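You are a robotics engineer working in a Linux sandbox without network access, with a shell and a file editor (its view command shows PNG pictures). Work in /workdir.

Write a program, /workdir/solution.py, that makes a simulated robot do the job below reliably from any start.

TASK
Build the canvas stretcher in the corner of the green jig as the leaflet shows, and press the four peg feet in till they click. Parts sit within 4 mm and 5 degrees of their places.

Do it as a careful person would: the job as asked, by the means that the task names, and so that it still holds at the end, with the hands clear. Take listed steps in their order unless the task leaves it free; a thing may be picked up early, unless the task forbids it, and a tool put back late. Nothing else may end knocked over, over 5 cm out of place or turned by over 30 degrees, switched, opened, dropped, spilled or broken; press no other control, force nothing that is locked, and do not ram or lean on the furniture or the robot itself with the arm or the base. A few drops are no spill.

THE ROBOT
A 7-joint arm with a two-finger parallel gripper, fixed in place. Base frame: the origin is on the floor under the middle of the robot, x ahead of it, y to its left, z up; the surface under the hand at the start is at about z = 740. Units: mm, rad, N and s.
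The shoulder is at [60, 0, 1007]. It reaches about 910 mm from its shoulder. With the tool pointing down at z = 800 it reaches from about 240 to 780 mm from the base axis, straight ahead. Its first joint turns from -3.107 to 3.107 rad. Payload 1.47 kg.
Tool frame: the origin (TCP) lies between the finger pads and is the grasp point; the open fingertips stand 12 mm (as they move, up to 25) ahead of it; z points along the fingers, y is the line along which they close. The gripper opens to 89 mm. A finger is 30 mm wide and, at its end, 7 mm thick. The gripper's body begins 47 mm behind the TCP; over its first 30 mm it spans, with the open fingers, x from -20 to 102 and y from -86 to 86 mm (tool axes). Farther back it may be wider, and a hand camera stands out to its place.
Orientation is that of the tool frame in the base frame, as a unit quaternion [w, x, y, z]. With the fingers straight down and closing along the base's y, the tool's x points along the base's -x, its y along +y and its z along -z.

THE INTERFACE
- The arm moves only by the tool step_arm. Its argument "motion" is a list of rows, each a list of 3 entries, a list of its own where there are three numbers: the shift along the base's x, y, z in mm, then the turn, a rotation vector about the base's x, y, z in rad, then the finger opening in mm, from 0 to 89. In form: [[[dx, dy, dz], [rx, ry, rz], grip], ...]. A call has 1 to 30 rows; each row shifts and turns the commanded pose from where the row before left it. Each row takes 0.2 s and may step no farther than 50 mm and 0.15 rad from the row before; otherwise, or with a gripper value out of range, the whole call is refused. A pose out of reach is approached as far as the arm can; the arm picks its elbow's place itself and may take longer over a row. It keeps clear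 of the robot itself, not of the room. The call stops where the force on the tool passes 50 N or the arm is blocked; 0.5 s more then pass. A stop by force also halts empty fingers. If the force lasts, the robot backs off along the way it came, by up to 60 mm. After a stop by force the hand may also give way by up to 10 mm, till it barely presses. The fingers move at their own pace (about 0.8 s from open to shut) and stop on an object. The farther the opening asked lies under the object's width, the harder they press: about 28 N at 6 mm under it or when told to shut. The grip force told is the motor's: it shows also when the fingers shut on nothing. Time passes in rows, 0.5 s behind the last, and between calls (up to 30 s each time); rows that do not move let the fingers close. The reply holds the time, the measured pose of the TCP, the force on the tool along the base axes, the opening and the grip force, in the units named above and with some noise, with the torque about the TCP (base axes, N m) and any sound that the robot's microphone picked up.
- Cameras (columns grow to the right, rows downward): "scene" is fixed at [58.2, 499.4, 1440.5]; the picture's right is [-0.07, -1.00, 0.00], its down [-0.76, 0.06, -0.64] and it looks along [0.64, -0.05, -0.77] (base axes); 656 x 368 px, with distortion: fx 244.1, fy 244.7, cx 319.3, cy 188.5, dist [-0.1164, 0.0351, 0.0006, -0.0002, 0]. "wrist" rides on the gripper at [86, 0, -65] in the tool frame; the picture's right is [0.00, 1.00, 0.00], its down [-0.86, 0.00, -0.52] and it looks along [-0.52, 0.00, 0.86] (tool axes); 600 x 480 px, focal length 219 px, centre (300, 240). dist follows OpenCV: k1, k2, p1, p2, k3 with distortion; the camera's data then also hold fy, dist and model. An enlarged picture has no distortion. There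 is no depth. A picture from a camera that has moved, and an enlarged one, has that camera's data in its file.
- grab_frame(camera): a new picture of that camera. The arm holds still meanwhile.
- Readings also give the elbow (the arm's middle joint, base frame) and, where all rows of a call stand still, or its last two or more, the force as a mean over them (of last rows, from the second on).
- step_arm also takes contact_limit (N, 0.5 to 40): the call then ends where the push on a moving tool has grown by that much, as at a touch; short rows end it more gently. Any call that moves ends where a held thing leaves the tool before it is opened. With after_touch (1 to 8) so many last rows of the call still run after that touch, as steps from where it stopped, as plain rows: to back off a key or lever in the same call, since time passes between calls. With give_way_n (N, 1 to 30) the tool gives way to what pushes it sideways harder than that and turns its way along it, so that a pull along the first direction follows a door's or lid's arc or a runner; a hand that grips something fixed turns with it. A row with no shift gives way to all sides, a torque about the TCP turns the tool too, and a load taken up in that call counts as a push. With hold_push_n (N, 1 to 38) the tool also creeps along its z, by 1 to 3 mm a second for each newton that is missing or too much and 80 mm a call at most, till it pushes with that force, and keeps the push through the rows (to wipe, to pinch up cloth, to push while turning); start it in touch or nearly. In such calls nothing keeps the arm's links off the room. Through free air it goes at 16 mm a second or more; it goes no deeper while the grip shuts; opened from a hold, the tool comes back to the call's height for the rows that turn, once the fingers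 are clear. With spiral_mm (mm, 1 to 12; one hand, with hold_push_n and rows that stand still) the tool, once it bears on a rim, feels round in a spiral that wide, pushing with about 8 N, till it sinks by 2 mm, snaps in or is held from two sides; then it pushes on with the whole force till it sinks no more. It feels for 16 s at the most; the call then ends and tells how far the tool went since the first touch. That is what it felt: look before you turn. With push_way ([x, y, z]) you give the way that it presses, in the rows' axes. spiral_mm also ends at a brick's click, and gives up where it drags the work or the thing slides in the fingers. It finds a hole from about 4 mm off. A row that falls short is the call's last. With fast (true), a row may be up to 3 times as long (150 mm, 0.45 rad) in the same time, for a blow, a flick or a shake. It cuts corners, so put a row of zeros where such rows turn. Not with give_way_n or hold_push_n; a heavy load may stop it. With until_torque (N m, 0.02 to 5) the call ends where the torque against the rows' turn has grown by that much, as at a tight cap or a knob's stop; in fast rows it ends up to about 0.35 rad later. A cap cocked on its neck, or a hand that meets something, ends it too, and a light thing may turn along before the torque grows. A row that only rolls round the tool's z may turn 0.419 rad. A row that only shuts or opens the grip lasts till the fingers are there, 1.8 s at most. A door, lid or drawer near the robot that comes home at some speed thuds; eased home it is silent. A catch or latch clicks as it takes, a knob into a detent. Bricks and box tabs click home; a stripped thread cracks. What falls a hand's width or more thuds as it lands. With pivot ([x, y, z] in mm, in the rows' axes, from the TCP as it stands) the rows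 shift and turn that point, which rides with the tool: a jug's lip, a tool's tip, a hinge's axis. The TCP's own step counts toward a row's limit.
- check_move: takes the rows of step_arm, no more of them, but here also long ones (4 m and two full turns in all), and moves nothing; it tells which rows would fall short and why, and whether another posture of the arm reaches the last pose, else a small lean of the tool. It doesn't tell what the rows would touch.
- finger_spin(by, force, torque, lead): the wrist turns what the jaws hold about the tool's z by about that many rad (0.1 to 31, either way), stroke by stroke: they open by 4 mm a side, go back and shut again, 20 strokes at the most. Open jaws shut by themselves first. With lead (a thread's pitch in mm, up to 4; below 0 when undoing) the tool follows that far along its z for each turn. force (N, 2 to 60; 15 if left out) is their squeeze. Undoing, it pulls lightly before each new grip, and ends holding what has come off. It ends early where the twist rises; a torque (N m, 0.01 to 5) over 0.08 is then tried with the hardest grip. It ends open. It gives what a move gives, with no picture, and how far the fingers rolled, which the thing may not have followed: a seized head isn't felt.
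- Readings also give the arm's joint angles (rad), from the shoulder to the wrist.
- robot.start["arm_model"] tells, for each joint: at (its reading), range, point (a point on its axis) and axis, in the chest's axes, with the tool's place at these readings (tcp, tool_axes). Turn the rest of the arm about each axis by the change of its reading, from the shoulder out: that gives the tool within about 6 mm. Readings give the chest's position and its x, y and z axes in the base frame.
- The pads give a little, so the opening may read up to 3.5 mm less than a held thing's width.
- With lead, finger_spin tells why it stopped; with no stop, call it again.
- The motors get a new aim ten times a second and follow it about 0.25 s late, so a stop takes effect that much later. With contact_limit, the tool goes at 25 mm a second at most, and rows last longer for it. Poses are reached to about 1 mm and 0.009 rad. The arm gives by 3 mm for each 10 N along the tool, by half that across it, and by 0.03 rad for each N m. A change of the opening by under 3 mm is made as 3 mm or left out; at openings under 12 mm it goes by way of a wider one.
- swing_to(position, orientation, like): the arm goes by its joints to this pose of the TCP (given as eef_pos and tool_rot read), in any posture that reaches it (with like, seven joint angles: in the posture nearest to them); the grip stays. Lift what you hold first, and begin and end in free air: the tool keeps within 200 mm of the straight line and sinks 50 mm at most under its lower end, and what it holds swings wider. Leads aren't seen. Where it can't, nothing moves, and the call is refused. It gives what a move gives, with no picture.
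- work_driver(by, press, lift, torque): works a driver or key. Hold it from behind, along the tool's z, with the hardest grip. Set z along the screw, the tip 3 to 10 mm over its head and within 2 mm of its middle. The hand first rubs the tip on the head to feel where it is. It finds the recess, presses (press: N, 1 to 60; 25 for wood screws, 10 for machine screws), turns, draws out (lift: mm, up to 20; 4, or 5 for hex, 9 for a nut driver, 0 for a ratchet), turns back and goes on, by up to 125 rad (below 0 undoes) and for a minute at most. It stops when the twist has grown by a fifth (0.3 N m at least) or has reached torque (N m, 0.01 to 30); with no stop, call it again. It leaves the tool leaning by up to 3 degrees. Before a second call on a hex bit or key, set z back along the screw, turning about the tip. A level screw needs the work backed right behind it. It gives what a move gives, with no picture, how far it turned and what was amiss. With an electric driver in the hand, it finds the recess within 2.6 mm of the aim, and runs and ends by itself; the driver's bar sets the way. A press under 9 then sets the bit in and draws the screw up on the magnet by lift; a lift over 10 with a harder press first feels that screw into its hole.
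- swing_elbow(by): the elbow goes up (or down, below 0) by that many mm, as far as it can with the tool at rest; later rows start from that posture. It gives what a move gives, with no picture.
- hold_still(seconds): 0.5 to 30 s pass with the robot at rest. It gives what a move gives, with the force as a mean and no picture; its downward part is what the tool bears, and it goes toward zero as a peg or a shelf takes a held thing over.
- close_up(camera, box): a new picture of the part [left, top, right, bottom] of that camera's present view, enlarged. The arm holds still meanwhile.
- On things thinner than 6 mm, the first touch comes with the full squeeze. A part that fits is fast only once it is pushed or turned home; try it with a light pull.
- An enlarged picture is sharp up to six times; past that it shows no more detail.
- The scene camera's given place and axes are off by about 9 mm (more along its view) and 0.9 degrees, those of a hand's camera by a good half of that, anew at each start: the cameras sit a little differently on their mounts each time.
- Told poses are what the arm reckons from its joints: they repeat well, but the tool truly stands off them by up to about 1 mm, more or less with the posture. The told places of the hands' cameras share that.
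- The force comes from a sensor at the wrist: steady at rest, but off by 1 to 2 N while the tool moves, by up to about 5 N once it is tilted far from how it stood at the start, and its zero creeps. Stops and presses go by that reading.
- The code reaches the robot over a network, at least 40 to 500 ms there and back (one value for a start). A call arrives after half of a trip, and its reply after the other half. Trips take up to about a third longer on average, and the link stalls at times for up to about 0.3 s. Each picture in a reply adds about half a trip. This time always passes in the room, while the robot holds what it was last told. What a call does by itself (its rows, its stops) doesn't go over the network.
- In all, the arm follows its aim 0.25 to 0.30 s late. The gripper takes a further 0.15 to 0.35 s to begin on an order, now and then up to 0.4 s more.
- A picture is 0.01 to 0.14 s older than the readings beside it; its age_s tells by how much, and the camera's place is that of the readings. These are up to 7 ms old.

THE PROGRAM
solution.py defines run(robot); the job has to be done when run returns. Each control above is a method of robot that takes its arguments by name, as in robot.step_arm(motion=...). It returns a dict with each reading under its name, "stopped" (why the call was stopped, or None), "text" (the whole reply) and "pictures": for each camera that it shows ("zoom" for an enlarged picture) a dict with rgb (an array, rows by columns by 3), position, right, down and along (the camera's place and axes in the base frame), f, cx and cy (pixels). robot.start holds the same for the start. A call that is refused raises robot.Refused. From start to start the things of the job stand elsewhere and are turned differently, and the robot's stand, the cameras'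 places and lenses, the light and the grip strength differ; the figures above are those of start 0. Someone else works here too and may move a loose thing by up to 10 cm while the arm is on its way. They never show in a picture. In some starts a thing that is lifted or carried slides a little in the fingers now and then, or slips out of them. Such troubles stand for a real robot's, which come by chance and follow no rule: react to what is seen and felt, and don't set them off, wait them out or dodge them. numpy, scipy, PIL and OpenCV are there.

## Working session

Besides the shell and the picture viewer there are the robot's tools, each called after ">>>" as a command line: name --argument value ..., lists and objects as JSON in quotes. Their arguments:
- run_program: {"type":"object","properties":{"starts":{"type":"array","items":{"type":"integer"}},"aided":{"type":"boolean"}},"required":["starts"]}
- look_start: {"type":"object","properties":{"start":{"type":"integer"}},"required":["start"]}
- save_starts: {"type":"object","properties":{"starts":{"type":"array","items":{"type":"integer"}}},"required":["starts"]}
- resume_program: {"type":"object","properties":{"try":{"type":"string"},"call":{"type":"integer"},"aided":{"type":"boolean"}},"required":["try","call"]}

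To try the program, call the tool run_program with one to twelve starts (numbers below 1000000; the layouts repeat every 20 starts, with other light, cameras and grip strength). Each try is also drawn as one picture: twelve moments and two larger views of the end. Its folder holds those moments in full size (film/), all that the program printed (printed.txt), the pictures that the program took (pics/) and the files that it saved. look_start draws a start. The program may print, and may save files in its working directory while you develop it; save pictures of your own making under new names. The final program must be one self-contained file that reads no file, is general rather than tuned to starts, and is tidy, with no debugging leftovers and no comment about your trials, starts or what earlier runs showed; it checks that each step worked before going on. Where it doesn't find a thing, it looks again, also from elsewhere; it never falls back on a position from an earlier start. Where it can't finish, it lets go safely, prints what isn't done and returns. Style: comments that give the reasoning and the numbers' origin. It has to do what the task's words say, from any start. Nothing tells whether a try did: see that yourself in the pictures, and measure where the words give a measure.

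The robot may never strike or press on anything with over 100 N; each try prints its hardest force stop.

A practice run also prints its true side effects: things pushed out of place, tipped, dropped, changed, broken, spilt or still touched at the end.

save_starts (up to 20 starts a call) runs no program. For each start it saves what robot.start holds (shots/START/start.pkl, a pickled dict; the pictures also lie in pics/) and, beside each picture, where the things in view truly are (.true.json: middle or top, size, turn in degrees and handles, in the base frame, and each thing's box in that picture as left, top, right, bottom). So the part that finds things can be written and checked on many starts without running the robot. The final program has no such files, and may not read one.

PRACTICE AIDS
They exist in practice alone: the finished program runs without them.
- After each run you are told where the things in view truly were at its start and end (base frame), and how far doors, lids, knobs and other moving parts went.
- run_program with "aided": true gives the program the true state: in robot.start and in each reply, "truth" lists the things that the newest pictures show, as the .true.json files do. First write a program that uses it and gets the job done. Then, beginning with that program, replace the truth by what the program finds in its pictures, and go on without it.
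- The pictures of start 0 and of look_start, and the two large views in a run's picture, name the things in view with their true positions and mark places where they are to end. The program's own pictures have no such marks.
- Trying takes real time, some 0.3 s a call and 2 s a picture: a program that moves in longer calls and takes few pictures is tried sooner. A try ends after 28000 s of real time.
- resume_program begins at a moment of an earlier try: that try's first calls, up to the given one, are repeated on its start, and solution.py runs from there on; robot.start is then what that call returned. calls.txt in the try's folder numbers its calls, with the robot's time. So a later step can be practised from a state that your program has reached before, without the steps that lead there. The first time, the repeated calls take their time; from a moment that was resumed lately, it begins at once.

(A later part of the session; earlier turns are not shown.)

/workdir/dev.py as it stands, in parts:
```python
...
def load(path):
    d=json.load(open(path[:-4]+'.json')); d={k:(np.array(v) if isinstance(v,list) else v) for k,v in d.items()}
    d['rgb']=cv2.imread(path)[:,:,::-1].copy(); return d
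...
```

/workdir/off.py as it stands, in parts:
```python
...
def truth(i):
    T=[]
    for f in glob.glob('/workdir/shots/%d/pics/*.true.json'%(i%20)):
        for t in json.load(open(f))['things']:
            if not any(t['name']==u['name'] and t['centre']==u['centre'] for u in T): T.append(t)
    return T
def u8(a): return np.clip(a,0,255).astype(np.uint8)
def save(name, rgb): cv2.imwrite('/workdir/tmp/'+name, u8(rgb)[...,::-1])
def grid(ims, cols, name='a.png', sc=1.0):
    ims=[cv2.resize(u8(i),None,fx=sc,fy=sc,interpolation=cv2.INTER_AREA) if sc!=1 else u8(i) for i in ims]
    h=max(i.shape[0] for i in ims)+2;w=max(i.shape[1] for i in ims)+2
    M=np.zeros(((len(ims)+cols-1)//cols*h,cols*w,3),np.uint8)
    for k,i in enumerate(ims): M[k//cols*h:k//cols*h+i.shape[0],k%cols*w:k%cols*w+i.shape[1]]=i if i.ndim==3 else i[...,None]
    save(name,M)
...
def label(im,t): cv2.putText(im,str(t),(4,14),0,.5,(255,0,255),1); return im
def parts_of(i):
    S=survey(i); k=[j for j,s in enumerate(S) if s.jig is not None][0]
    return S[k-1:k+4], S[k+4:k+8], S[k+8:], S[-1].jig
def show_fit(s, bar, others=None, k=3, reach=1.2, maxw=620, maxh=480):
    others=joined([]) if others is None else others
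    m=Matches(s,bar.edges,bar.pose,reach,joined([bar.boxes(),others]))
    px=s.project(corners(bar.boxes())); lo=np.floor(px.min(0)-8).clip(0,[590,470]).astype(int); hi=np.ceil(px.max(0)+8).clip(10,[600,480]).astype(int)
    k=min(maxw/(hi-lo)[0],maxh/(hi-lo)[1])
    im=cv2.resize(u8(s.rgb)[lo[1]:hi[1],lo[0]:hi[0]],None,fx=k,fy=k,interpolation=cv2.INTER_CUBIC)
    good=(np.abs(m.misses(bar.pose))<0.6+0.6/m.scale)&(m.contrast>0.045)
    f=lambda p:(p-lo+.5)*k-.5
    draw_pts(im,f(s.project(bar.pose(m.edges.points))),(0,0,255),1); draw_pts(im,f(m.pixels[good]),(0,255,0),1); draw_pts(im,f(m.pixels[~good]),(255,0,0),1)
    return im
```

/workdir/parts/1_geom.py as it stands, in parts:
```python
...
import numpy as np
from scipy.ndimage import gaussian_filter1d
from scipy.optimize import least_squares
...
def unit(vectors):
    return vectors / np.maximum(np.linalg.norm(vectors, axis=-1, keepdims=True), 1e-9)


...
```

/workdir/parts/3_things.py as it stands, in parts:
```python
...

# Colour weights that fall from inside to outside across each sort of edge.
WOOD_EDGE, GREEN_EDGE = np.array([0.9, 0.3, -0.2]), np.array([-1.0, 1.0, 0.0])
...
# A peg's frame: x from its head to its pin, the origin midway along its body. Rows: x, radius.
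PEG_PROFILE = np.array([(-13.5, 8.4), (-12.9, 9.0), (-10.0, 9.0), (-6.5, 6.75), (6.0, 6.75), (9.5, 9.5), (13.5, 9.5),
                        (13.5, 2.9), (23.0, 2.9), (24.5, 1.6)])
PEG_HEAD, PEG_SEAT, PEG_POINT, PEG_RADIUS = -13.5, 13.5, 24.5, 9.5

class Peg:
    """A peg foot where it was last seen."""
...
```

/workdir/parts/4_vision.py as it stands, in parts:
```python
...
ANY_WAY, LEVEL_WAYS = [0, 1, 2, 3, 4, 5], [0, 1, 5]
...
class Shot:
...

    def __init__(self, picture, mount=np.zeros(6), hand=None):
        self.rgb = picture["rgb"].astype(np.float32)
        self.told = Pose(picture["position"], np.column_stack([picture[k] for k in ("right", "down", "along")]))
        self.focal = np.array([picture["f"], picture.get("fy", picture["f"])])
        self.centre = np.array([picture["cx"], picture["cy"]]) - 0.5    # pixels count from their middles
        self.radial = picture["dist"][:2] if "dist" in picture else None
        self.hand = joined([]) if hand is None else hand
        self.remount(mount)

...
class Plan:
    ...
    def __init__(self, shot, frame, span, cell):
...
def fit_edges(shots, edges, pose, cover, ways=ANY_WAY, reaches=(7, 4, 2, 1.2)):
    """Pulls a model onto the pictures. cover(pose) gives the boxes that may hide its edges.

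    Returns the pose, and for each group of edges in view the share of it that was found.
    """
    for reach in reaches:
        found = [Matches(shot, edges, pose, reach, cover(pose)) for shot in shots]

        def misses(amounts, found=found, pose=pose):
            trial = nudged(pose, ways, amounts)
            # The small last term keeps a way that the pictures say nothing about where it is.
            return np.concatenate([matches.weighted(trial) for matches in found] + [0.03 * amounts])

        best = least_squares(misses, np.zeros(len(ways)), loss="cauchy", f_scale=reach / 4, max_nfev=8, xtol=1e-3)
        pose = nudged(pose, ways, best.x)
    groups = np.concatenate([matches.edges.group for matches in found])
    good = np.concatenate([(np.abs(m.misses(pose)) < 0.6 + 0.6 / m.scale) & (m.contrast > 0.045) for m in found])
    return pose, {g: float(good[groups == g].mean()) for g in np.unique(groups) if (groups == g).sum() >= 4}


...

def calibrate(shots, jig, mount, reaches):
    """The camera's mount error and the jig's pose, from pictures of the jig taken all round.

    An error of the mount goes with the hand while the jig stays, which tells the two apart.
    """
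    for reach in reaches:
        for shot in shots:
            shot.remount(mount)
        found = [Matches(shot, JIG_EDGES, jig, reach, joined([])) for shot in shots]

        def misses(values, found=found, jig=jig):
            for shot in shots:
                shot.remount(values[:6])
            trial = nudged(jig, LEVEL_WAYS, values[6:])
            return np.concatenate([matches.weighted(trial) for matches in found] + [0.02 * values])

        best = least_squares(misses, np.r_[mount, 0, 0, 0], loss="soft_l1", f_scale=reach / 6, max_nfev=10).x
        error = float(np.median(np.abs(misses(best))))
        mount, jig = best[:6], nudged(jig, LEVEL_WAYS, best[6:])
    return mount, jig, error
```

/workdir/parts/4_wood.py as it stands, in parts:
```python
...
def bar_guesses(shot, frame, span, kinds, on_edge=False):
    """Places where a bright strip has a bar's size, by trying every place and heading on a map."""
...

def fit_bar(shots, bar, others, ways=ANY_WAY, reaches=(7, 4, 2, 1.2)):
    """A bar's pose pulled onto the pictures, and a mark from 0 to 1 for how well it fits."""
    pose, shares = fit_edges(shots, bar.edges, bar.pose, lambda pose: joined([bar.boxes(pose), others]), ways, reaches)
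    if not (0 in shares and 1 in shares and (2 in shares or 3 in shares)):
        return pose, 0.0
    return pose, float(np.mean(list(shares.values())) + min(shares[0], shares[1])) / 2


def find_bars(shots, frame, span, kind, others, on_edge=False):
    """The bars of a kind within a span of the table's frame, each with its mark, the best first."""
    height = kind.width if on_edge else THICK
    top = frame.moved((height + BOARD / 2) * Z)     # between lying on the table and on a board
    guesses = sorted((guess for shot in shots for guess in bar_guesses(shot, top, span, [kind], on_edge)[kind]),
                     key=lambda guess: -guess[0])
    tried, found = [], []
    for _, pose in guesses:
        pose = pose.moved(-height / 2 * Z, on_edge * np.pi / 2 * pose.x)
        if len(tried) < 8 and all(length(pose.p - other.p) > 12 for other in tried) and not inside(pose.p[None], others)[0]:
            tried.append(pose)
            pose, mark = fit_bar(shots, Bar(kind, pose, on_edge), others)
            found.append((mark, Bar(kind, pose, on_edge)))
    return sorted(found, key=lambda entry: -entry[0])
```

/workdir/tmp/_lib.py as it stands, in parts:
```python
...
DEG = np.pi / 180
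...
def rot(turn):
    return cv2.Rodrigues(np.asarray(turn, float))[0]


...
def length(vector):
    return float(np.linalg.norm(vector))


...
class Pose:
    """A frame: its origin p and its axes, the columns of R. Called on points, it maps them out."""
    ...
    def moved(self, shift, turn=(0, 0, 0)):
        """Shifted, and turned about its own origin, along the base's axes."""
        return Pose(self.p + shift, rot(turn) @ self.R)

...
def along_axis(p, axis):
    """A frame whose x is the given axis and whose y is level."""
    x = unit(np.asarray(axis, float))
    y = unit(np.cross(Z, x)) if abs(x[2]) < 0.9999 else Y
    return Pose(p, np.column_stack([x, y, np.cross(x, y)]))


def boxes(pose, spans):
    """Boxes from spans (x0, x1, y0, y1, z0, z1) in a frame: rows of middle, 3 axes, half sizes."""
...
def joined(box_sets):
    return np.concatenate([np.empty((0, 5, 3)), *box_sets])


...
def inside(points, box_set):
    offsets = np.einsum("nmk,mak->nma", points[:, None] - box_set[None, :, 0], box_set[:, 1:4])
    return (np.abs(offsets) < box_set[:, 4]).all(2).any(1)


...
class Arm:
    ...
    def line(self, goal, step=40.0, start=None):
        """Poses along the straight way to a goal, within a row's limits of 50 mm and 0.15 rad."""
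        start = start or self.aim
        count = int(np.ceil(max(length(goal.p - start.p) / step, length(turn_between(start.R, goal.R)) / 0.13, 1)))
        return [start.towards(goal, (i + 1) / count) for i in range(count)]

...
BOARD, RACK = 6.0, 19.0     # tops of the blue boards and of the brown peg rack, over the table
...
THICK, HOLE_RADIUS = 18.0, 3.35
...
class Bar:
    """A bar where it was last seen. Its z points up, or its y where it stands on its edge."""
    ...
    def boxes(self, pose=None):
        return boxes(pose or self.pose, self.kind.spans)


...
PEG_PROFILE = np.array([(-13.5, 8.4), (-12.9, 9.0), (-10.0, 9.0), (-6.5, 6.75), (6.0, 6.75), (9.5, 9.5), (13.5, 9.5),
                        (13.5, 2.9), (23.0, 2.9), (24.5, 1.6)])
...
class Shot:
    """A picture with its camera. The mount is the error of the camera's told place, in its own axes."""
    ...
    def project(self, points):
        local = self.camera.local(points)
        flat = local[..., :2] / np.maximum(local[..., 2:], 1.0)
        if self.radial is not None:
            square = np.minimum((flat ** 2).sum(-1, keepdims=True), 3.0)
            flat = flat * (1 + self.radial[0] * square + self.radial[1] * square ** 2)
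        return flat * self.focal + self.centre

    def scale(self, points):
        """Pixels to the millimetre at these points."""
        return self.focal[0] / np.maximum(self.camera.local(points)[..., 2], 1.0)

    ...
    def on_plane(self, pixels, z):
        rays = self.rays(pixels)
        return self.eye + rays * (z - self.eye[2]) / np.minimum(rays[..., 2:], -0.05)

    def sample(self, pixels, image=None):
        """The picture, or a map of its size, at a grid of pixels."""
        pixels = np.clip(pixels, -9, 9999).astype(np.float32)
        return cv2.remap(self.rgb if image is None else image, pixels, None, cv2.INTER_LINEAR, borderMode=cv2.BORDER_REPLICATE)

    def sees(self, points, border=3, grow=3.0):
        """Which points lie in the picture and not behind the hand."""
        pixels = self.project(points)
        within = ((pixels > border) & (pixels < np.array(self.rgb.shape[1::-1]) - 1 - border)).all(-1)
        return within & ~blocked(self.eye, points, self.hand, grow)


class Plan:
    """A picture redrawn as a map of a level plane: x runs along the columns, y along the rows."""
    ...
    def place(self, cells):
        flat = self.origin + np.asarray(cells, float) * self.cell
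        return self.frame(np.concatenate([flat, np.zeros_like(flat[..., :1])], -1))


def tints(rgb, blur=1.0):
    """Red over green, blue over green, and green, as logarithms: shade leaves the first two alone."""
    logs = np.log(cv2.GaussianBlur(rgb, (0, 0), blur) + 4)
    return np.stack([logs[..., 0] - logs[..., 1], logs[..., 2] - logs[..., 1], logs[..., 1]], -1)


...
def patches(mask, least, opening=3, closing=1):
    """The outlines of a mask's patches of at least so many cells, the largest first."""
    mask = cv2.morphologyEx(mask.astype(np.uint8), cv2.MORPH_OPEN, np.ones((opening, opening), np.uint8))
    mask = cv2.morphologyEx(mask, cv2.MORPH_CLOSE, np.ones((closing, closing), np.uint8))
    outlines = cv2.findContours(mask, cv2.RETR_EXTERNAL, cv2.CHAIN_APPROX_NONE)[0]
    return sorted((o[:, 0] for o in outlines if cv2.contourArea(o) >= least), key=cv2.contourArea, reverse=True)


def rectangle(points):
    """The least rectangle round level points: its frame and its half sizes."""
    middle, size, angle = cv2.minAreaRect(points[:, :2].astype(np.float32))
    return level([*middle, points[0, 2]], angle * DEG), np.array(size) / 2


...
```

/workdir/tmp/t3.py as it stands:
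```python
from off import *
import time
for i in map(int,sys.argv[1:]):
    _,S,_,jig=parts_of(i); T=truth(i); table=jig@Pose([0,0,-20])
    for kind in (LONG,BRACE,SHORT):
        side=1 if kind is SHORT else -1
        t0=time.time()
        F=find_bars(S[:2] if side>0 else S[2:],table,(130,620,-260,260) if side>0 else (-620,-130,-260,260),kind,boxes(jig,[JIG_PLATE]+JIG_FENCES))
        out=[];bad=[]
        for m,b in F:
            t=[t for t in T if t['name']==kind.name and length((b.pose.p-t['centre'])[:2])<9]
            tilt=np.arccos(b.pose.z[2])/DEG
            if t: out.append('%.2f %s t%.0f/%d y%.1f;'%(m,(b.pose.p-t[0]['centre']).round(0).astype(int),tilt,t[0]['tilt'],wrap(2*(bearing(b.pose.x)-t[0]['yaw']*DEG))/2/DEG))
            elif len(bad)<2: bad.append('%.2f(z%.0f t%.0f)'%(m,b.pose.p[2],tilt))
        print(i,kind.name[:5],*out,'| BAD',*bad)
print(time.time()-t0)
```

View /workdir/tmp/a.png

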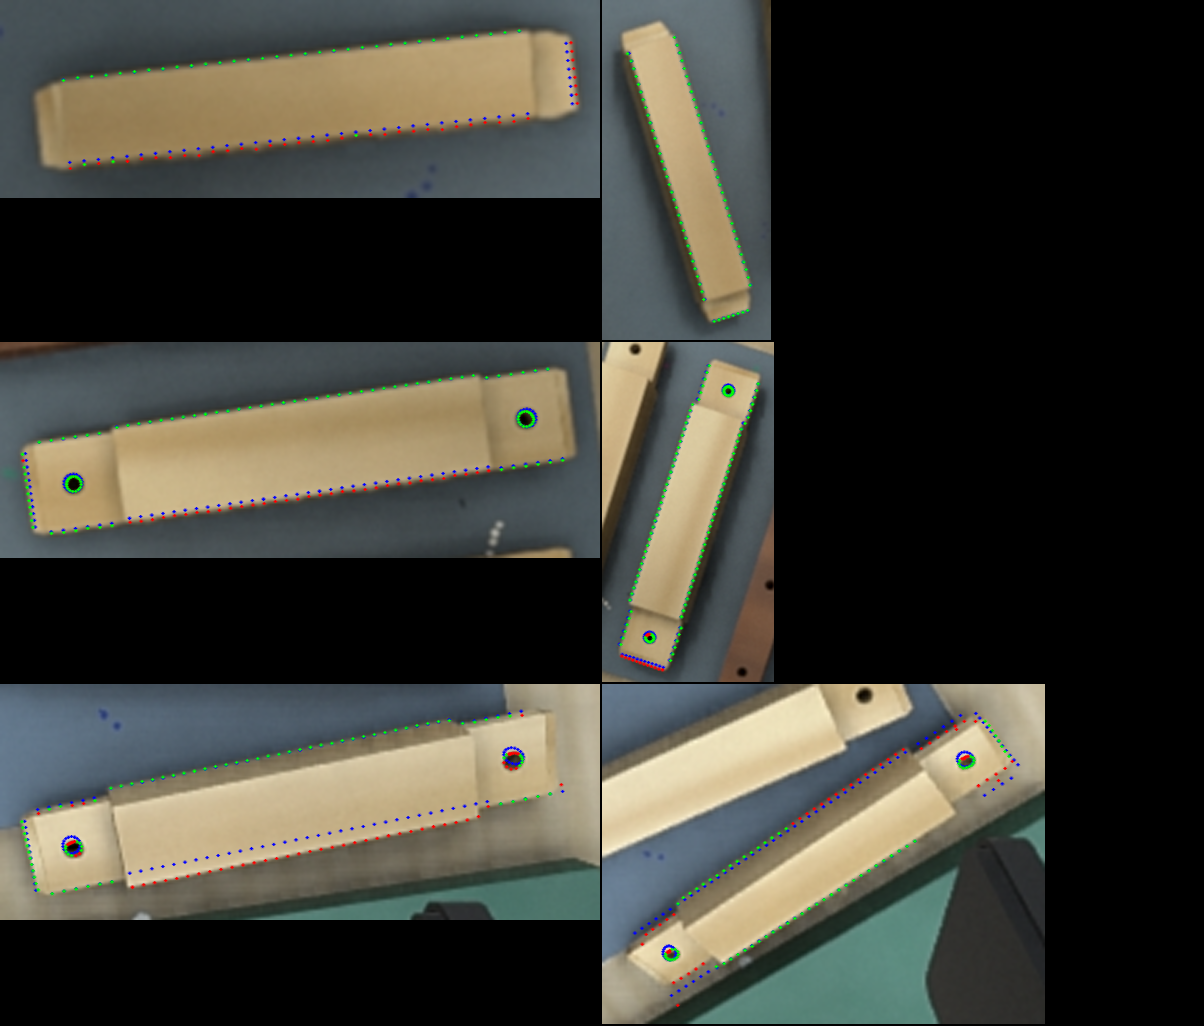

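```bash
cd /workdir && python3 - <<'E'
s=open('parts/4_wood.py').read()
i=s.index('def fit_bar(')
s=s[:i]+'''def fit_bar(shots, bar, others, ways=ANY_WAY, reaches=(7, 4, 2, 1.2)):
    """A bar pulled onto the pictures, and a mark from 0 to 1 for how well both sides and both ends fit."""
    pose, shares = fit_edges(shots, bar.edges, bar.pose, lambda pose: joined([bar.boxes(pose)[:1], others]), ways, reaches)
    # An end is borne out by its edge or by its hole; what is out of sight counts half.
    marks = [max((shares[group] for group in groups if group in shares), default=0.5) for groups in ((0,), (1,), (2, 4), (3, 5))]
    return float(np.mean(marks) + min(marks)) / 2 * (len(shares) >= 3), Bar(bar.kind, pose, bar.on_edge)


def fit_loose_bar(shots, bar, others):
    """As fit_bar, for a bar that may lie rolled over a board's edge: 6 mm under one side make 15 degrees."""
    best = fit_bar(shots, bar, others)
    middle = best[1].pose.p if best[0] > 0.3 else bar.pose.p
    for roll in (-15, 15, 0) * (0.25 < best[0] < 0.85):
        rolled = Pose(middle, along_axis(middle, best[1].pose.x).R @ rot((roll + 90 * bar.on_edge) * DEG * X))
        best = max(best, fit_bar(shots, Bar(bar.kind, rolled, bar.on_edge), others, reaches=(3, 2, 1.2)), key=lambda fit: fit[0])
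    return best


def find_bars(shots, frame, span, kind, others, on_edge=False):
    """The bars of a kind within a span of the table's frame, each with its mark, the best first."""
    height = kind.width if on_edge else THICK
    top = frame.moved((height + BOARD / 2) * Z)     # between lying on the table and on a board
    guesses = sorted((guess for shot in shots for guess in bar_guesses(shot, top, span, [kind], on_edge)[kind]),
                     key=lambda guess: -guess[0])
    tried, found = [], []
    for _, pose in guesses:
        pose = pose.moved(-height / 2 * Z, on_edge * np.pi / 2 * pose.x)
        if len(tried) < 8 and all(length(pose.p - other.p) > 12 for other in tried) and not inside(pose.p[None], others)[0]:
            tried.append(pose)
            found.append(fit_loose_bar(shots, Bar(kind, pose, on_edge), others))
    return sorted(found, key=lambda entry: -entry[0])
'''
open('parts/4_wood.py','w').write(s)
s=open('parts/4_vision.py').read()
s=s.replace("< 0.6 + 0.6 / m.scale","< 0.8 + 0.9 / m.scale")
open('parts/4_vision.py','w').write(s)
s=open('off.py').read()
s=s.replace("<0.6+0.6/m.scale","<0.8+0.9/m.scale").replace("joined([bar.boxes(),others])","joined([bar.boxes()[:1],others])")
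open('off.py','w').write(s)
E
./py tmp/t3.py $(seq 0 19) | awk '{print}' | sed -e 's/ y[-0-9.]*;/;/g' | cut -c1-120
```

```text
0 long  1.00 [0 0 1] t0/0; 0.98 [0 1 1] t2/0; | BAD 0.50(z757 t2) 0.49(z756 t2)
0 cross 0.99 [0 0 2] t3/0; | BAD 0.25(z759 t17) 0.23(z759 t14)
0 short 1.00 [-1  0  0] t1/0; 1.00 [-1  1  0] t3/0; | BAD 0.42(z755 t5) 0.35(z754 t6)
1 long  1.00 [1 1 2] t1/0; 1.00 [2 0 2] t2/0; | BAD 0.51(z756 t2) 0.50(z757 t2)
1 cross 0.99 [1 1 2] t5/0; 0.99 [1 1 2] t5/0; | BAD 0.23(z760 t14) 0.23(z761 t20)
1 short 1.00 [1 1 0] t1/0; 0.80 [1 0 1] t3/0; | BAD 0.42(z753 t5) 0.41(z744 t19)
2 long  1.00 [ 2 -2  0] t0/0; 1.00 [ 2 -2 -1] t1/0; | BAD 0.51(z754 t1) 0.49(z749 t0)
2 cross 0.92 [ 2 -1  0] t4/0; | BAD 0.29(z755 t3) 0.23(z760 t25)
2 short 1.00 [1 0 0] t3/0; 1.00 [ 0  0 -1] t1/0; | BAD 0.78(z753 t5) 0.53(z753 t6)
3 long  1.00 [ 0 -1  1] t0/0; 1.00 [ 0 -1  1] t1/0; | BAD 0.53(z756 t1) 0.49(z756 t1)
3 cross 0.99 [ 0 -1  1] t2/0; 0.99 [ 0 -1  1] t2/0; | BAD 0.58(z779 t16) 0.23(z760 t18)
3 short 1.00 [-1 -2  1] t1/0; 1.00 [-1 -1  1] t0/0; | BAD 0.50(z754 t5) 0.46(z756 t0)
4 long  1.00 [ 0 -2  1] t1/0; 0.99 [ 0 -3  1] t0/0; | BAD 0.49(z756 t0) 0.49(z756 t0)
4 cross 1.00 [ 0 -2  2] t3/0; 1.00 [ 0 -2  2] t3/0; | BAD 0.22(z763 t37) 0.22(z742 t8)
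4 short 1.00 [-2 -2  1] t0/0; 0.99 [-1 -3  2] t1/0; | BAD 0.49(z755 t5) 0.45(z746 t23)
5 long  1.00 [-1 -1 -1] t1/0; 1.00 [-2 -1  0] t1/0; | BAD 0.46(z755 t1) 0.40(z756 t34)
5 cross 0.96 [-2 -1  0] t5/0; | BAD 0.62(z777 t16) 0.23(z762 t32)
5 short 1.00 [-1  1  0] t1/0; 1.00 [0 0 1] t1/0; | BAD 0.44(z754 t5) 0.34(z742 t28)
6 long  0.99 [ 0 -1  0] t2/0; 0.89 [ 2 -2 -1] t2/0; | BAD 0.35(z755 t2) 0.34(z754 t9)
6 cross 0.98 [ 1 -2  0] t3/0; 0.98 [ 1 -2  0] t3/0; | BAD 0.57(z767 t5) 0.53(z777 t15)
6 short 1.00 [0 0 0] t1/0; 1.00 [0 0 1] t3/0; | BAD 0.44(z752 t34) 0.39(z742 t29)
7 long  1.00 [0 1 1] t1/0; 1.00 [-1  0  0] t0/0; | BAD 0.54(z755 t1) 0.53(z755 t1)
7 cross 1.00 [0 1 0] t1/0; | BAD 0.30(z755 t1) 0.23(z759 t14)
7 short 1.00 [0 1 0] t1/0; 1.00 [1 1 0] t0/0; | BAD 0.49(z754 t5) 0.48(z754 t5)
8 long  1.00 [-1 -1  1] t2/0; 0.64 [0 1 0] t14/15; | BAD 0.36(z756 t6) 0.33(z755 t2)
8 cross 0.93 [-1  0  1] t5/0; 0.92 [-1  0  1] t5/0; | BAD 0.39(z809 t36) 0.24(z761 t26)
8 short 1.00 [0 1 0] t2/0; 0.88 [-1  1  0] t4/0; | BAD 0.44(z753 t5) 0.42(z743 t22)
9 long  1.00 [-1  1  1] t0/0; 1.00 [0 1 2] t2/2; | BAD 0.50(z756 t0) 0.27(z756 t2)
9 cross 1.00 [-1  1  1] t0/0; 1.00 [-1  1  1] t0/0; | BAD 0.60(z765 t15) 0.25(z756 t2)
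9 short 1.00 [-1  1  0] t0/0; 0.99 [-1  1  0] t1/0; | BAD 0.44(z753 t5) 0.40(z754 t5)
10 long  1.00 [1 0 2] t0/0; 1.00 [1 0 2] t0/0; | BAD 0.54(z757 t0) 0.50(z757 t1)
10 cross 0.99 [1 1 2] t2/0; | BAD 0.23(z760 t19) 0.23(z762 t22)
10 short 1.00 [0 1 1] t3/0; 1.00 [0 0 0] t1/0; | BAD 0.52(z754 t5) 0.45(z754 t5)
11 long  1.00 [0 0 1] t1/0; 1.00 [0 0 1] t1/0; | BAD 0.50(z756 t1) 0.50(z756 t2)
11 cross 1.00 [ 0 -1  0] t0/0; | BAD 0.29(z745 t21) 0.23(z759 t17)
11 short 1.00 [0 1 0] t1/0; 1.00 [-1  0  0] t17/18; | BAD 0.45(z750 t17) 0.36(z752 t17)
12 long  1.00 [0 0 0] t0/0; 1.00 [1 0 1] t3/3; | BAD 0.52(z755 t0) 0.49(z754 t3)
12 cross 0.96 [1 0 1] t3/0; | BAD 0.24(z757 t2) 0.23(z760 t20)
12 short 0.99 [-1  1 -1] t2/0; 0.87 [0 0 0] t4/0; | BAD 0.49(z753 t4) 0.47(z752 t5)
13 long  1.00 [-1 -1  1] t2/2; 1.00 [-1 -1  1] t0/0; | BAD 0.46(z756 t1) 0.26(z756 t2)
13 cross 1.00 [ 0 -1  1] t2/0; | BAD 0.61(z777 t15) 0.30(z756 t2)
13 short 1.00 [0 0 1] t2/0; 1.00 [-1  0  0] t0/0; | BAD 0.57(z754 t5) 0.49(z754 t5)
14 long  1.00 [ 1 -1  2] t0/0; 1.00 [ 0 -1  2] t0/0; | BAD 0.52(z757 t0) 0.49(z757 t0)
14 cross 0.99 [ 1 -1  2] t2/0; 0.99 [ 1 -1  2] t2/0; | BAD 0.23(z762 t19) 0.23(z750 t27)
14 short 1.00 [1 0 0] t1/0; 0.97 [1 0 1] t2/0; | BAD 0.50(z754 t5) 0.36(z759 t6)
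15 long  1.00 [ 0 -1  1] t1/0; 1.00 [ 0 -2  2] t0/0; | BAD 0.49(z757 t0) 0.49(z757 t0)
15 cross 0.99 [ 0 -2  2] t1/0; | BAD 0.58(z780 t21) 0.35(z750 t19)
15 short 1.00 [ 0 -1  1] t2/0; 0.99 [0 0 1] t13/15; | BAD 0.39(z754 t25) 0.34(z754 t5)
16 long  1.00 [ 0 -1  0] t0/0; 1.00 [ 0 -1  0] t1/0; | BAD 0.51(z755 t1) 0.51(z755 t1)
16 cross 1.00 [ 0 -1  0] t0/0; 1.00 [ 0 -1  0] t0/0; | BAD 0.23(z759 t18) 0.23(z759 t16)
16 short 1.00 [-1 -1  0] t1/0; 0.99 [-2 -1 -1] t0/0; | BAD 0.73(z754 t4) 0.46(z763 t5)
17 long  1.00 [ 1 -1  2] t1/0; 0.99 [ 0 -1  2] t2/0; | BAD 0.49(z757 t1) 0.49(z757 t1)
17 cross 1.00 [ 0 -1  2] t1/0; | BAD 0.23(z744 t23) 0.23(z760 t13)
17 short 1.00 [1 1 1] t1/0; 0.88 [1 1 2] t4/0; 0.88 [1 1 2] t4/0; | BAD 0.50(z754 t5) 0.40(z755 t5)
18 long  1.00 [0 0 2] t1/0; 1.00 [0 0 3] t1/0; | BAD 0.52(z757 t1) 0.49(z758 t1)
18 cross 0.97 [1 1 3] t4/0; | BAD 0.24(z762 t21) 0.23(z761 t18)
18 short 1.00 [1 2 2] t4/0; 1.00 [0 1 1] t1/0; | BAD 0.61(z753 t7) 0.52(z755 t5)
19 long  1.00 [0 2 1] t1/0; 1.00 [0 1 1] t1/0; | BAD 0.52(z757 t2) 0.38(z756 t1)
19 cross 0.99 [0 2 1] t3/0; 0.99 [0 2 1] t3/0; | BAD 0.24(z737 t5) 0.23(z758 t14)
19 short 1.00 [0 1 0] t3/0; 1.00 [0 1 0] t1/0; | BAD 0.48(z753 t5) 0.42(z754 t5)
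1.807365894317627
```

```bash
cd /workdir && cat > tmp/t5.py <<'E'
from off import *
r=[]
for f in glob.glob('runs/00[2-7]*/pics/*zoom.png'):
    im=cv2.imread(f)[...,::-1].astype(np.float32); t=tints(im); n=(t[...,0]>1.1).sum()
    if n>1500: r.append((n,f))
r.sort(reverse=True); print(r[:10])
grid([label(cv2.imread(f)[...,::-1].copy(),f) for n,f in r[:6]],3,sc=0.7)
E
./py tmp/t5.py
```

```text
[(np.int64(11097), 'runs/004_start8/pics/007_zoom.png'), (np.int64(4777), 'runs/004_start8/pics/015_zoom.png'), (np.int64(2536), 'runs/004_start8/pics/010_zoom.png')]
```

View /workdir/tmp/a.png

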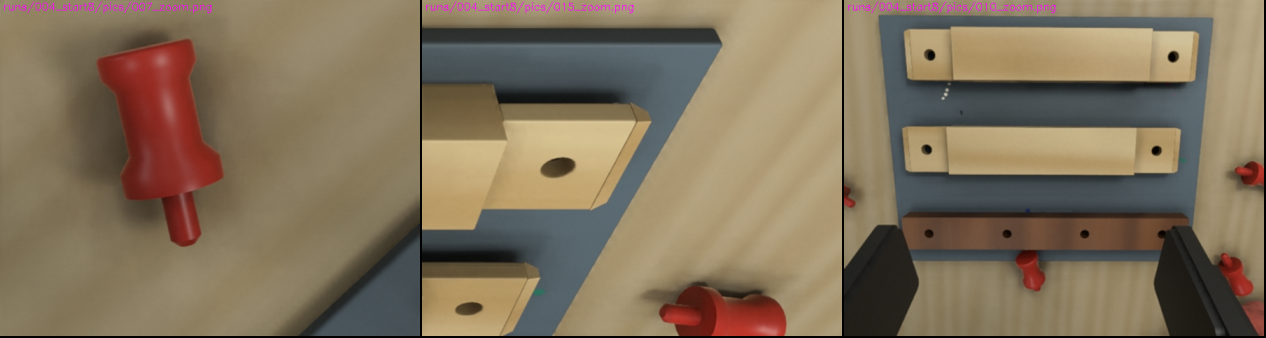

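```bash
cd /workdir && cat > parts/4_x_pegs.py <<'E'


# ----- pegs

def peg_distances(cell=0.1, span=40.0):
    """A table of the distance to a peg's surface, below 0 inside it: rows by radius, columns along it."""
    outline = np.vstack([PEG_PROFILE, PEG_PROFILE[::-1] * [1, -1]])
    solid = np.zeros((int(2 * span / cell),) * 2, np.uint8)
    cv2.fillPoly(solid, [np.round((outline + span) / cell).astype(np.int32)], 1)
    table = cv2.distanceTransform(1 - solid, cv2.DIST_L2, 0) - cv2.distanceTransform(solid, cv2.DIST_L2, 0)
    table = cv2.GaussianBlur(table * cell, (0, 0), 1.5)
    return lambda along, radius: map_coordinates(table, [(radius + span) / cell, (along + span) / cell], order=1, mode="nearest")


PEG_DISTANCE = peg_distances()


def peg_red(rgb):
    """Above 0 on a peg. Its red is 4 times its green; a red cloth's is twice, the wood's 1.3 times."""
    return cv2.GaussianBlur(rgb[..., 0] - 2.2 * rgb[..., 1] - 6, (0, 0), 0.8)


def peg_outline(shot, point, radius=34):
    """Rays along the outline of the red patch nearest to a point, where the hand does not cut it."""
    middle, reach = shot.project(point), radius * shot.scale(point)
    # The window is redrawn at 200 cells a side, whatever the picture's scale.
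    grid = middle + reach * np.stack(np.meshgrid(*[np.linspace(-1, 1, 200)] * 2), -1)
    outlines = patches(peg_red(shot.sample(grid)) > 0, 300)
    if not outlines:
        return np.empty((0, 3))
    cells = max(outlines, key=lambda outline: cv2.pointPolygonTest(outline, (100, 100), True))[::3]
    cells = cells[(cells > 0).all(1) & (cells < 199).all(1)]
    rays = shot.rays(grid[cells[:, 1], cells[:, 0]])
    return rays[shot.sees(shot.eye + rays * length(point - shot.eye), grow=1.0)]


def peg_misses(shot, rays, pose):
    """By how much each ray passes the peg; a ray of its outline just grazes it."""
    depths = (rays @ (pose([5, 0, 0]) - shot.eye))[:, None] + np.linspace(-19, 19, 39)
    local = pose.local(shot.eye + depths[..., None] * rays[:, None])
    return PEG_DISTANCE(local[..., 0], np.hypot(local[..., 1], local[..., 2])).min(1)


def fit_peg(shots, guesses, prior=None):
    """The best fit of a peg to its outlines, and the share of these that it explains.

    prior(pose) may add what is known otherwise, as misses in mm.
    """
    outlines = [(shot, rays) for shot in shots for rays in [peg_outline(shot, guesses[0]([3, 0, 0]))] if len(rays) > 15]
    if not outlines:
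        return 0.0, guesses[0]

    def posed(values, guess):
        return along_axis(guess.p + values[:3], guess.x + (values[3] * guess.y + values[4] * guess.z) / 15)

    def misses(values, guess):
        pose = posed(values, guess)
        return np.concatenate([peg_misses(shot, rays, pose) for shot, rays in outlines] + [0.05 * values, prior(pose) if prior else []])

    fits = []
    for guess in guesses:
        for softness in (2.0, 0.4):
            best = least_squares(misses, np.zeros(5), args=(guess,), loss="cauchy", f_scale=softness, diff_step=None,
                                 jac=lambda values, guess: slopes(misses, values, guess), max_nfev=12, xtol=1e-3)
            guess = posed(best.x, guess)
        fits.append((best.cost, guess))
    pose = min(fits, key=lambda fit: fit[0])[1]
    near = [np.abs(peg_misses(shot, rays, pose)) < 0.4 + 0.7 / shot.scale(pose.p) for shot, rays in outlines]
    return float(np.concatenate(near).mean()), pose


def slopes(function, values, *more, step=0.1):
    """The Jacobian by steps wide enough to bridge the cells of a table."""
    at = function(values, *more)
    return np.column_stack([(function(values + step * way, *more) - at) / step for way in np.eye(len(values))])
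E
sed -i 's/from scipy.ndimage import gaussian_filter1d/from scipy.ndimage import gaussian_filter1d, map_coordinates/' parts/1_geom.py
sed -i 's/, diff_step=None,/,/' parts/4_x_pegs.py
cat > tmp/t5.py <<'E'
from off import *
import dev,time
s=Shot(dev.load('runs/004_start8/pics/007_zoom.png'))
p=s.on_plane(np.array([235.,175]),749); q=s.on_plane(np.array([262.,340]),749)
t0=time.time(); m,pose=fit_peg([s],[along_axis(p,q-p),along_axis(p,p-q)]); print(m,pose.p,pose.x,time.time()-t0)
# rectified on the plane through the axis facing the camera
n=unit(np.cross(pose.x,pose.p-s.eye)); k=20
A,B=np.meshgrid(np.arange(-18,30,1/k),np.arange(-13,13,1/k))
im=u8(s.sample(s.project(pose.p+A[...,None]*pose.x+B[...,None]*n)))
for sg in (1,-1): cv2.polylines(im,[np.round((PEG_PROFILE*[1,sg]+[18,13])*k).astype(np.int32)],False,(0,255,255),1)
for x in range(-15,30,5): cv2.line(im,((x+18)*k,0),((x+18)*k,15),(0,0,255)); cv2.putText(im,str(x),((x+18)*k,28),0,.4,(0,0,255))
save('a.png',im); print(np.degrees(np.arcsin(unit(pose.p-s.eye)@pose.x)), length(pose.p-s.eye))
E
./py tmp/t5.py
```

```text
0.8484848484848485 [525.93048678   8.33398884 736.81370616] [0.9767191  0.21236266 0.03036279] 0.1609354019165039
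5.496471972166214 181.39495075095044
```

View /workdir/tmp/a.png

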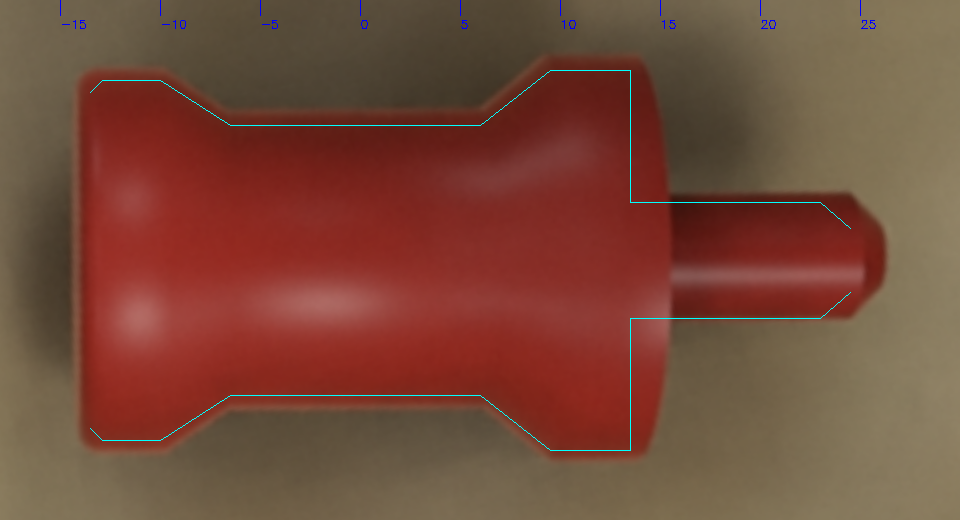

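```bash
cd /workdir && cat > tmp/t6.py <<'E'
from off import *
for i in range(20):
    C,S,_,jig=parts_of(i); T=truth(i)
    def med(s,pts):
        pts=np.array(pts,float); pts=pts[s.sees(pts)]
        return np.median(s.sample(s.project(pts)[None],tints(s.rgb))[0],0) if len(pts) else np.full(3,np.nan)
    g=np.median([med(s,jig([(x,y,0) for x in range(-120,121,20) for y in range(-120,101,20)])) for s in C],0)
    w=med(S[1],jig([(x,y,-20) for x in range(410,520,10) for y in range(-160,0,20)]))
    r=med(S[1],jig([(355,y,-1) for y in range(-90,90,7)]))
    t=tints(S[1].rgb); sh=med(S[1],jig([(x,y,20) for x in range(470,540,5) for y in range(120,200,5)]))
    pg=np.median([med(S[1],[np.array(t['centre'])+[0,0,4]]) for t in T if t['name']=='peg foot'],0)
    print(i,'jig',g.round(2),'wood',(w-g).round(2),'rack',(r-g).round(2)[:2],'shirt',(sh-g).round(2)[:2],'peg',(pg-g).round(2)[:2])
E
./py tmp/t6.py
```

```text
0 jig [-0.33 -0.12  4.66] wood [ 0.43 -0.08  0.43] rack [ 0.65 -0.12] shirt [0.99 0.03] peg [1.22 0.05]
1 jig [-0.15 -0.27  5.03] wood [ 0.37 -0.06  0.3 ] rack [ 0.65 -0.11] shirt [0.95 0.03] peg [ 1.33 -0.01]
2 jig [-0.35 -0.16  4.84] wood [ 0.43 -0.08  0.27] rack [ 0.63 -0.1 ] shirt [0.98 0.02] peg [nan nan]
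3 jig [-0.35 -0.13  4.91] wood [ 0.43 -0.07  0.31] rack [ 0.64 -0.1 ] shirt [0.98 0.03] peg [1.26 0.05]
4 jig [-0.34 -0.17  4.84] wood [ 0.43 -0.08  0.22] rack [ 0.64 -0.1 ] shirt [0.99 0.03] peg [1.31 0.03]
5 jig [-0.35 -0.13  4.74] wood [ 0.44 -0.07  0.26] rack [ 0.65 -0.1 ] shirt [1.   0.03] peg [1.26 0.06]
6 jig [-0.4  -0.1   4.89] wood [ 0.44 -0.07  0.16] rack [ 0.67 -0.11] shirt [1.   0.03] peg [1.38 0.01]
7 jig [-0.3  -0.15  4.73] wood [ 0.43 -0.08  0.33] rack [ 0.64 -0.08] shirt [0.99 0.03] peg [1.27 0.05]
8 jig [-0.33 -0.17  4.84] wood [ 0.43 -0.09  0.12] rack [ 0.63 -0.07] shirt [0.99 0.03] peg [ 1.44 -0.03]
9 jig [-0.34 -0.12  4.83] wood [ 0.43 -0.08  0.32] rack [ 0.63 -0.09] shirt [0.99 0.03] peg [1.2  0.05]
10 jig [-0.3  -0.18  4.69] wood [ 0.43 -0.09  0.33] rack [ 0.64 -0.1 ] shirt [0.99 0.03] peg [nan nan]
11 jig [-0.32 -0.16  4.63] wood [ 0.43 -0.07  0.35] rack [ 0.64 -0.1 ] shirt [1.   0.02] peg [1.35 0.01]
12 jig [-0.27 -0.2   4.86] wood [ 0.43 -0.06  0.29] rack [ 0.64 -0.08] shirt [0.99 0.03] peg [1.25 0.04]
13 jig [-0.34 -0.1   4.94] wood [ 0.43 -0.07  0.3 ] rack [ 0.64 -0.11] shirt [0.97 0.03] peg [1.31 0.02]
14 jig [-0.29 -0.17  4.69] wood [ 0.43 -0.09  0.23] rack [ 0.64 -0.1 ] shirt [0.99 0.02] peg [1.28 0.04]
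15 jig [-0.38 -0.08  4.92] wood [ 0.43 -0.07  0.35] rack [ 0.66 -0.12] shirt [0.98 0.03] peg [nan nan]
16 jig [-0.31 -0.13  4.87] wood [ 0.42 -0.08  0.25] rack [ 0.63 -0.1 ] shirt [0.98 0.03] peg [1.24 0.05]
17 jig [-0.28 -0.23  5.09] wood [ 0.42 -0.07  0.19] rack [ 0.62 -0.09] shirt [0.96 0.02] peg [1.29 0.02]
18 jig [-0.33 -0.18  4.77] wood [ 0.42 -0.08  0.26] rack [ 0.64 -0.11] shirt [0.99 0.02] peg [ 1.33 -0.01]
19 jig [-0.29 -0.17  4.66] wood [ 0.42 -0.08  0.37] rack [ 0.65 -0.12] shirt [0.99 0.02] peg [1.29 0.03]
```

```bash
cd /workdir && python3 - <<'E'
s=open('parts/4_vision.py').read()
s=s.replace('''    def __init__(self, picture, mount=np.zeros(6), hand=None):
        self.rgb = picture["rgb"].astype(np.float32)''','''    def __init__(self, picture, mount=np.zeros(6), hand=None, gains=np.ones(3)):
        self.rgb = (picture["rgb"] * gains).astype(np.float32)''')
s=s.replace('''def calibrate(shots''','''def colour_gains(shots, jig):
    """Gains that give the jig's plate a set colour, and with it all other things, whatever the light."""
    points = jig([(x, y, 0) for x in range(-120, 121, 20) for y in range(-120, 101, 20)])
    colours = [shot.sample(shot.project(points)[None])[0][shot.sees(points)] for shot in shots]
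    return JIG_COLOUR / np.median(np.concatenate(colours), axis=0)


def calibrate(shots''')
open('parts/4_vision.py','w').write(s)
s=open('parts/3_things.py').read()
s=s.replace('''# Colour weights that''','''JIG_COLOUR = np.array([85.0, 120.0, 103.0])     # the plate's red, green and blue under a plain light

# Colour weights that''')
open('parts/3_things.py','w').write(s)
s=open('parts/4_x_pegs.py').read()
a=s.index('def peg_red'); b=s.index('def peg_outline')
s=s[:a]+'''def redder(rgb, ratio):
    """Where red is over so many times green: about 3 on a peg, 2 on red cloth, 1.1 on pale wood."""
    return rgb[..., 0] - ratio * rgb[..., 1] > 4


'''+s[b:]
s=s.replace('''    outlines = patches(peg_red(shot.sample(grid)) > 0, 300)
''','''    window = cv2.GaussianBlur(shot.sample(grid), (0, 0), 0.8)
    # A peg's rim is paler than its core, so the patch may grow by 2 mm into what is just reddish.
    core = cv2.morphologyEx(redder(window, 2.25).astype(np.uint8), cv2.MORPH_OPEN, np.ones((4, 4), np.uint8))
    outlines = patches(redder(window, 1.42) & (cv2.distanceTransform(1 - core, cv2.DIST_L2, 3) < 6), 300)
''')
open('parts/4_x_pegs.py','w').write(s)
s=open('off.py').read()
s=s.replace('''    return S[k-1:k+4], S''','''    g=colour_gains(S[k-1:k+4],S[-1].jig)
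    for s in S: s.rgb=(s.rgb*g).astype(np.float32)
    return S[k-1:k+4], S''')
open('off.py','w').write(s)
E
./py tmp/t5.py
```

```text
0.9797979797979798 [524.77574432   8.78906336 744.87014338] [0.97673617 0.20678123 0.05681535] 0.16770529747009277
4.012546621083304 173.24366863900278
```

View /workdir/tmp/a.png

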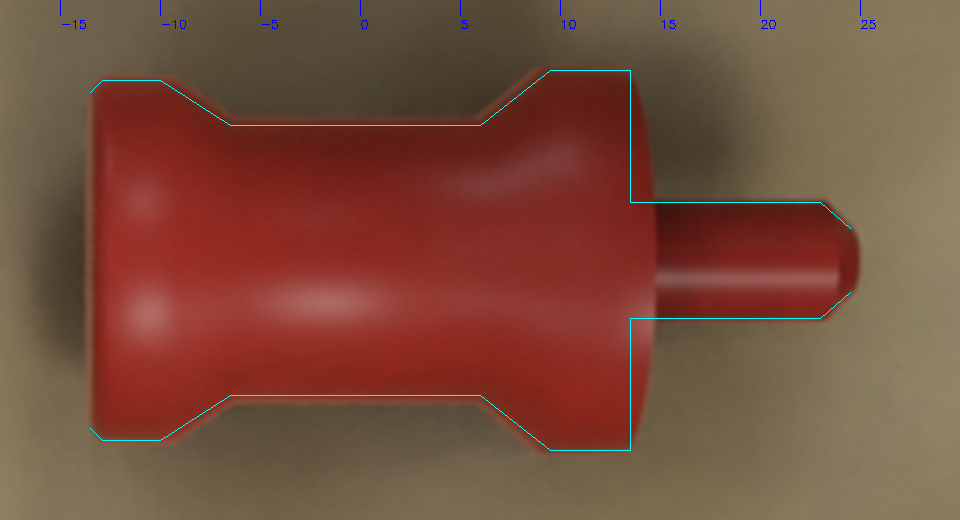

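```bash
cd /workdir && python3 - <<'E'
s=open('parts/3_things.py').read()
a=s.index('PEG_PROFILE = '); b=s.index('PEG_HEAD,')
s=s[:a]+'''PEG_PROFILE = np.array([(-13.5, 8.4), (-12.9, 9.0), (-9.6, 9.0), (-6.4, 6.95), (5.7, 6.95), (9.0, 9.5), (13.5, 9.5),
                        (13.5, 2.95), (23.0, 2.95), (24.5, 1.6)])
'''+s[b:]
open('parts/3_things.py','w').write(s)
s=open('parts/4_x_pegs.py').read()
s+='''

def find_pegs(shots, frame, span):
    """The pegs within a span of the table's frame, each with its mark, the best first."""
    found, places = [], []
    for shot in shots:
        plan = Plan(shot, frame.moved(12 * Z), span, 1.0)
        # Seen from the side a peg's body covers 430 mm^2, and 250 from its end.
        for outline in patches(redder(cv2.GaussianBlur(plan.rgb, (0, 0), 1), 2.25) & plan.seen, 120, opening=5, closing=3):
            patch, half = rectangle(plan.place(outline))
            if half.max() < 35 and all(length(patch.p - place) > 12 for place in places):
                places.append(patch.p)
                axis = patch.x if half[0] > half[1] else patch.y
                mark, pose = fit_peg(shots, [along_axis(patch.p, way) for way in (axis, -axis)])
                if mark < 0.8:      # it may stand on its head, or a short patch may have misled
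                    across = np.cross(Z, axis)
                    mark, pose = fit_peg(shots, [pose] + [along_axis(patch.p, way) for way in (across, -across, Z)])
                found.append((mark, Peg(pose)))
    return sorted(found, key=lambda entry: -entry[0])
'''
open('parts/4_x_pegs.py','w').write(s)
E
cat > tmp/t7.py <<'E'
from off import *
import time
for i in map(int,sys.argv[1:]):
    _,S,_,jig=parts_of(i); T=truth(i); table=jig@Pose([0,0,-20])
    t0=time.time()
    F=find_pegs(S[:2],table,(130,620,-260,260))
    out=[];bad=[]
    for m,b in F:
        c=b.pose([5.5,0,0]); t=[t for t in T if t['name']=='peg foot' and length((c-t['centre'])[:2])<12]
        tilt=np.arccos(b.pose.x[2])/DEG
        if t: out.append('%.2f %s t%.0f/%d;'%(m,(c-t[0]['centre']).round(0).astype(int),tilt,t[0]['tilt']))
        else: bad.append('%.2f(%s)'%(m,jig.local(c).round().astype(int)))
    print(i,*out,'|',len(bad),*bad[:3],'%.1fs'%(time.time()-t0))
E
./py tmp/t7.py $(seq 0 19)
```

```text
0 1.00 [0 1 1] t88/91; 1.00 [-1  1  1] t91/91; 0.91 [-1 -1  0] t82/91; 0.64 [-1  0  2] t88/91; | 0 2.0s
1 0.96 [2 0 0] t70/108; 0.91 [0 1 0] t107/75; 0.88 [3 0 0] t89/91; 0.72 [0 0 0] t97/91; | 0 1.6s
2 1.00 [ 0 -1  1] t91/91; 0.93 [0 0 1] t89/91; 0.91 [0 1 2] t91/91; 0.81 [ 0 -1  1] t85/108; | 0 1.1s
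3 1.00 [-1 -1  1] t92/91; 0.98 [-1 -1  2] t90/91; 0.96 [-1 -2  2] t93/91; 0.94 [-1 -1  1] t90/91; | 0 1.2s
4 0.99 [-1 -2  3] t89/91; 0.99 [-1 -2  3] t92/91; 0.87 [-1 -2 -1] t89/107; 0.74 [-2 -2  4] t97/91; | 0 2.0s
5 0.98 [-1 -1  1] t86/91; 0.96 [-1  1  0] t84/91; 0.95 [-1  0  0] t83/91; 0.90 [-1  1  1] t89/91; | 0 1.3s
6 1.00 [ 1 -1  0] t86/91; 1.00 [ 0 -1  0] t90/91; 0.98 [2 1 1] t89/91; 0.94 [ 1 -1  0] t71/108; | 0 1.2s
7 1.00 [0 0 1] t87/91; 0.99 [0 0 1] t88/91; 0.98 [0 2 0] t106/75; 0.89 [0 2 0] t89/91; | 0 1.4s
8 1.00 [ 2  0 -1] t88/91; 0.97 [ 1  1 -1] t86/91; 0.95 [-2  0 -2] t87/91; 0.92 [-1  1  0] t108/75; | 1 0.66([586 111 -35]) 1.7s
9 1.00 [0 0 0] t92/91; 0.99 [-1  0 -1] t91/91; 0.98 [-1  0  1] t89/91; 0.91 [-2  1  0] t90/91; | 0 1.2s
10 1.00 [1 0 3] t89/91; 0.98 [0 0 2] t89/91; 0.98 [-1  0  1] t91/91; 0.88 [1 0 1] t72/108; | 0 1.1s
11 1.00 [0 0 0] t105/75; 0.97 [-1 -1  1] t92/91; 0.94 [0 1 1] t89/91; 0.88 [0 0 2] t88/91; | 2 0.44([596 120  18]) 0.39([545 183  11]) 2.8s
12 0.96 [ 1  1 -1] t71/108; 0.91 [-1  1  1] t88/91; 0.91 [1 0 0] t84/91; 0.88 [1 0 0] t90/91; | 0 1.0s
13 1.00 [0 0 2] t86/91; 0.93 [0 0 2] t92/91; 0.89 [-1  0  1] t91/91; 0.66 [-1 -1  4] t95/91; | 0 1.8s
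14 0.97 [-1 -1  1] t86/91; 0.97 [-1  0  1] t85/91; 0.89 [ 1 -1  1] t90/91; 0.76 [ 1 -2  3] t92/91; | 0 2.0s
15 1.00 [0 0 1] t86/91; 0.96 [ 0 -1  1] t108/75; 0.96 [ 1 -1  1] t93/91; 0.89 [-1 -1  1] t90/91; | 0 1.2s
16 1.00 [0 0 0] t70/108; 1.00 [-1 -1  0] t87/91; 0.99 [-1 -1  1] t93/91; 0.95 [0 0 0] t90/91; | 0 1.2s
17 0.98 [2 0 2] t106/75; 0.91 [2 0 3] t88/91; 0.85 [0 1 2] t93/91; 0.82 [1 0 4] t91/91; | 0 1.3s
18 1.00 [2 2 2] t86/91; 0.94 [1 1 2] t90/91; 0.93 [0 1 2] t91/91; 0.86 [-1  0  2] t85/91; | 0 1.5s
19 0.99 [2 1 0] t90/91; 0.98 [-2  1 -2] t94/91; 0.93 [-2  0 -1] t86/91; 0.64 [0 0 3] t97/91; | 0 1.4s
```

```bash
cd /workdir && cat > tmp/t2.py <<'E'
from off import *
ims=[]
for i in map(int,sys.argv[1:]):
    C,S,L,jig=parts_of(i)
    for s in (C[1],C[3],L[0]):
        p=Plan(s,jig@Pose([0,0,-20]),(-420,420,60,420),2)
        ims.append(label(u8(p.rgb*(0.5+0.5*p.seen[...,None]))[::-1].copy(),i))
grid(ims,3)
E
./py tmp/t2.py 2 3 5 13 15
```

```text
(no output)
```

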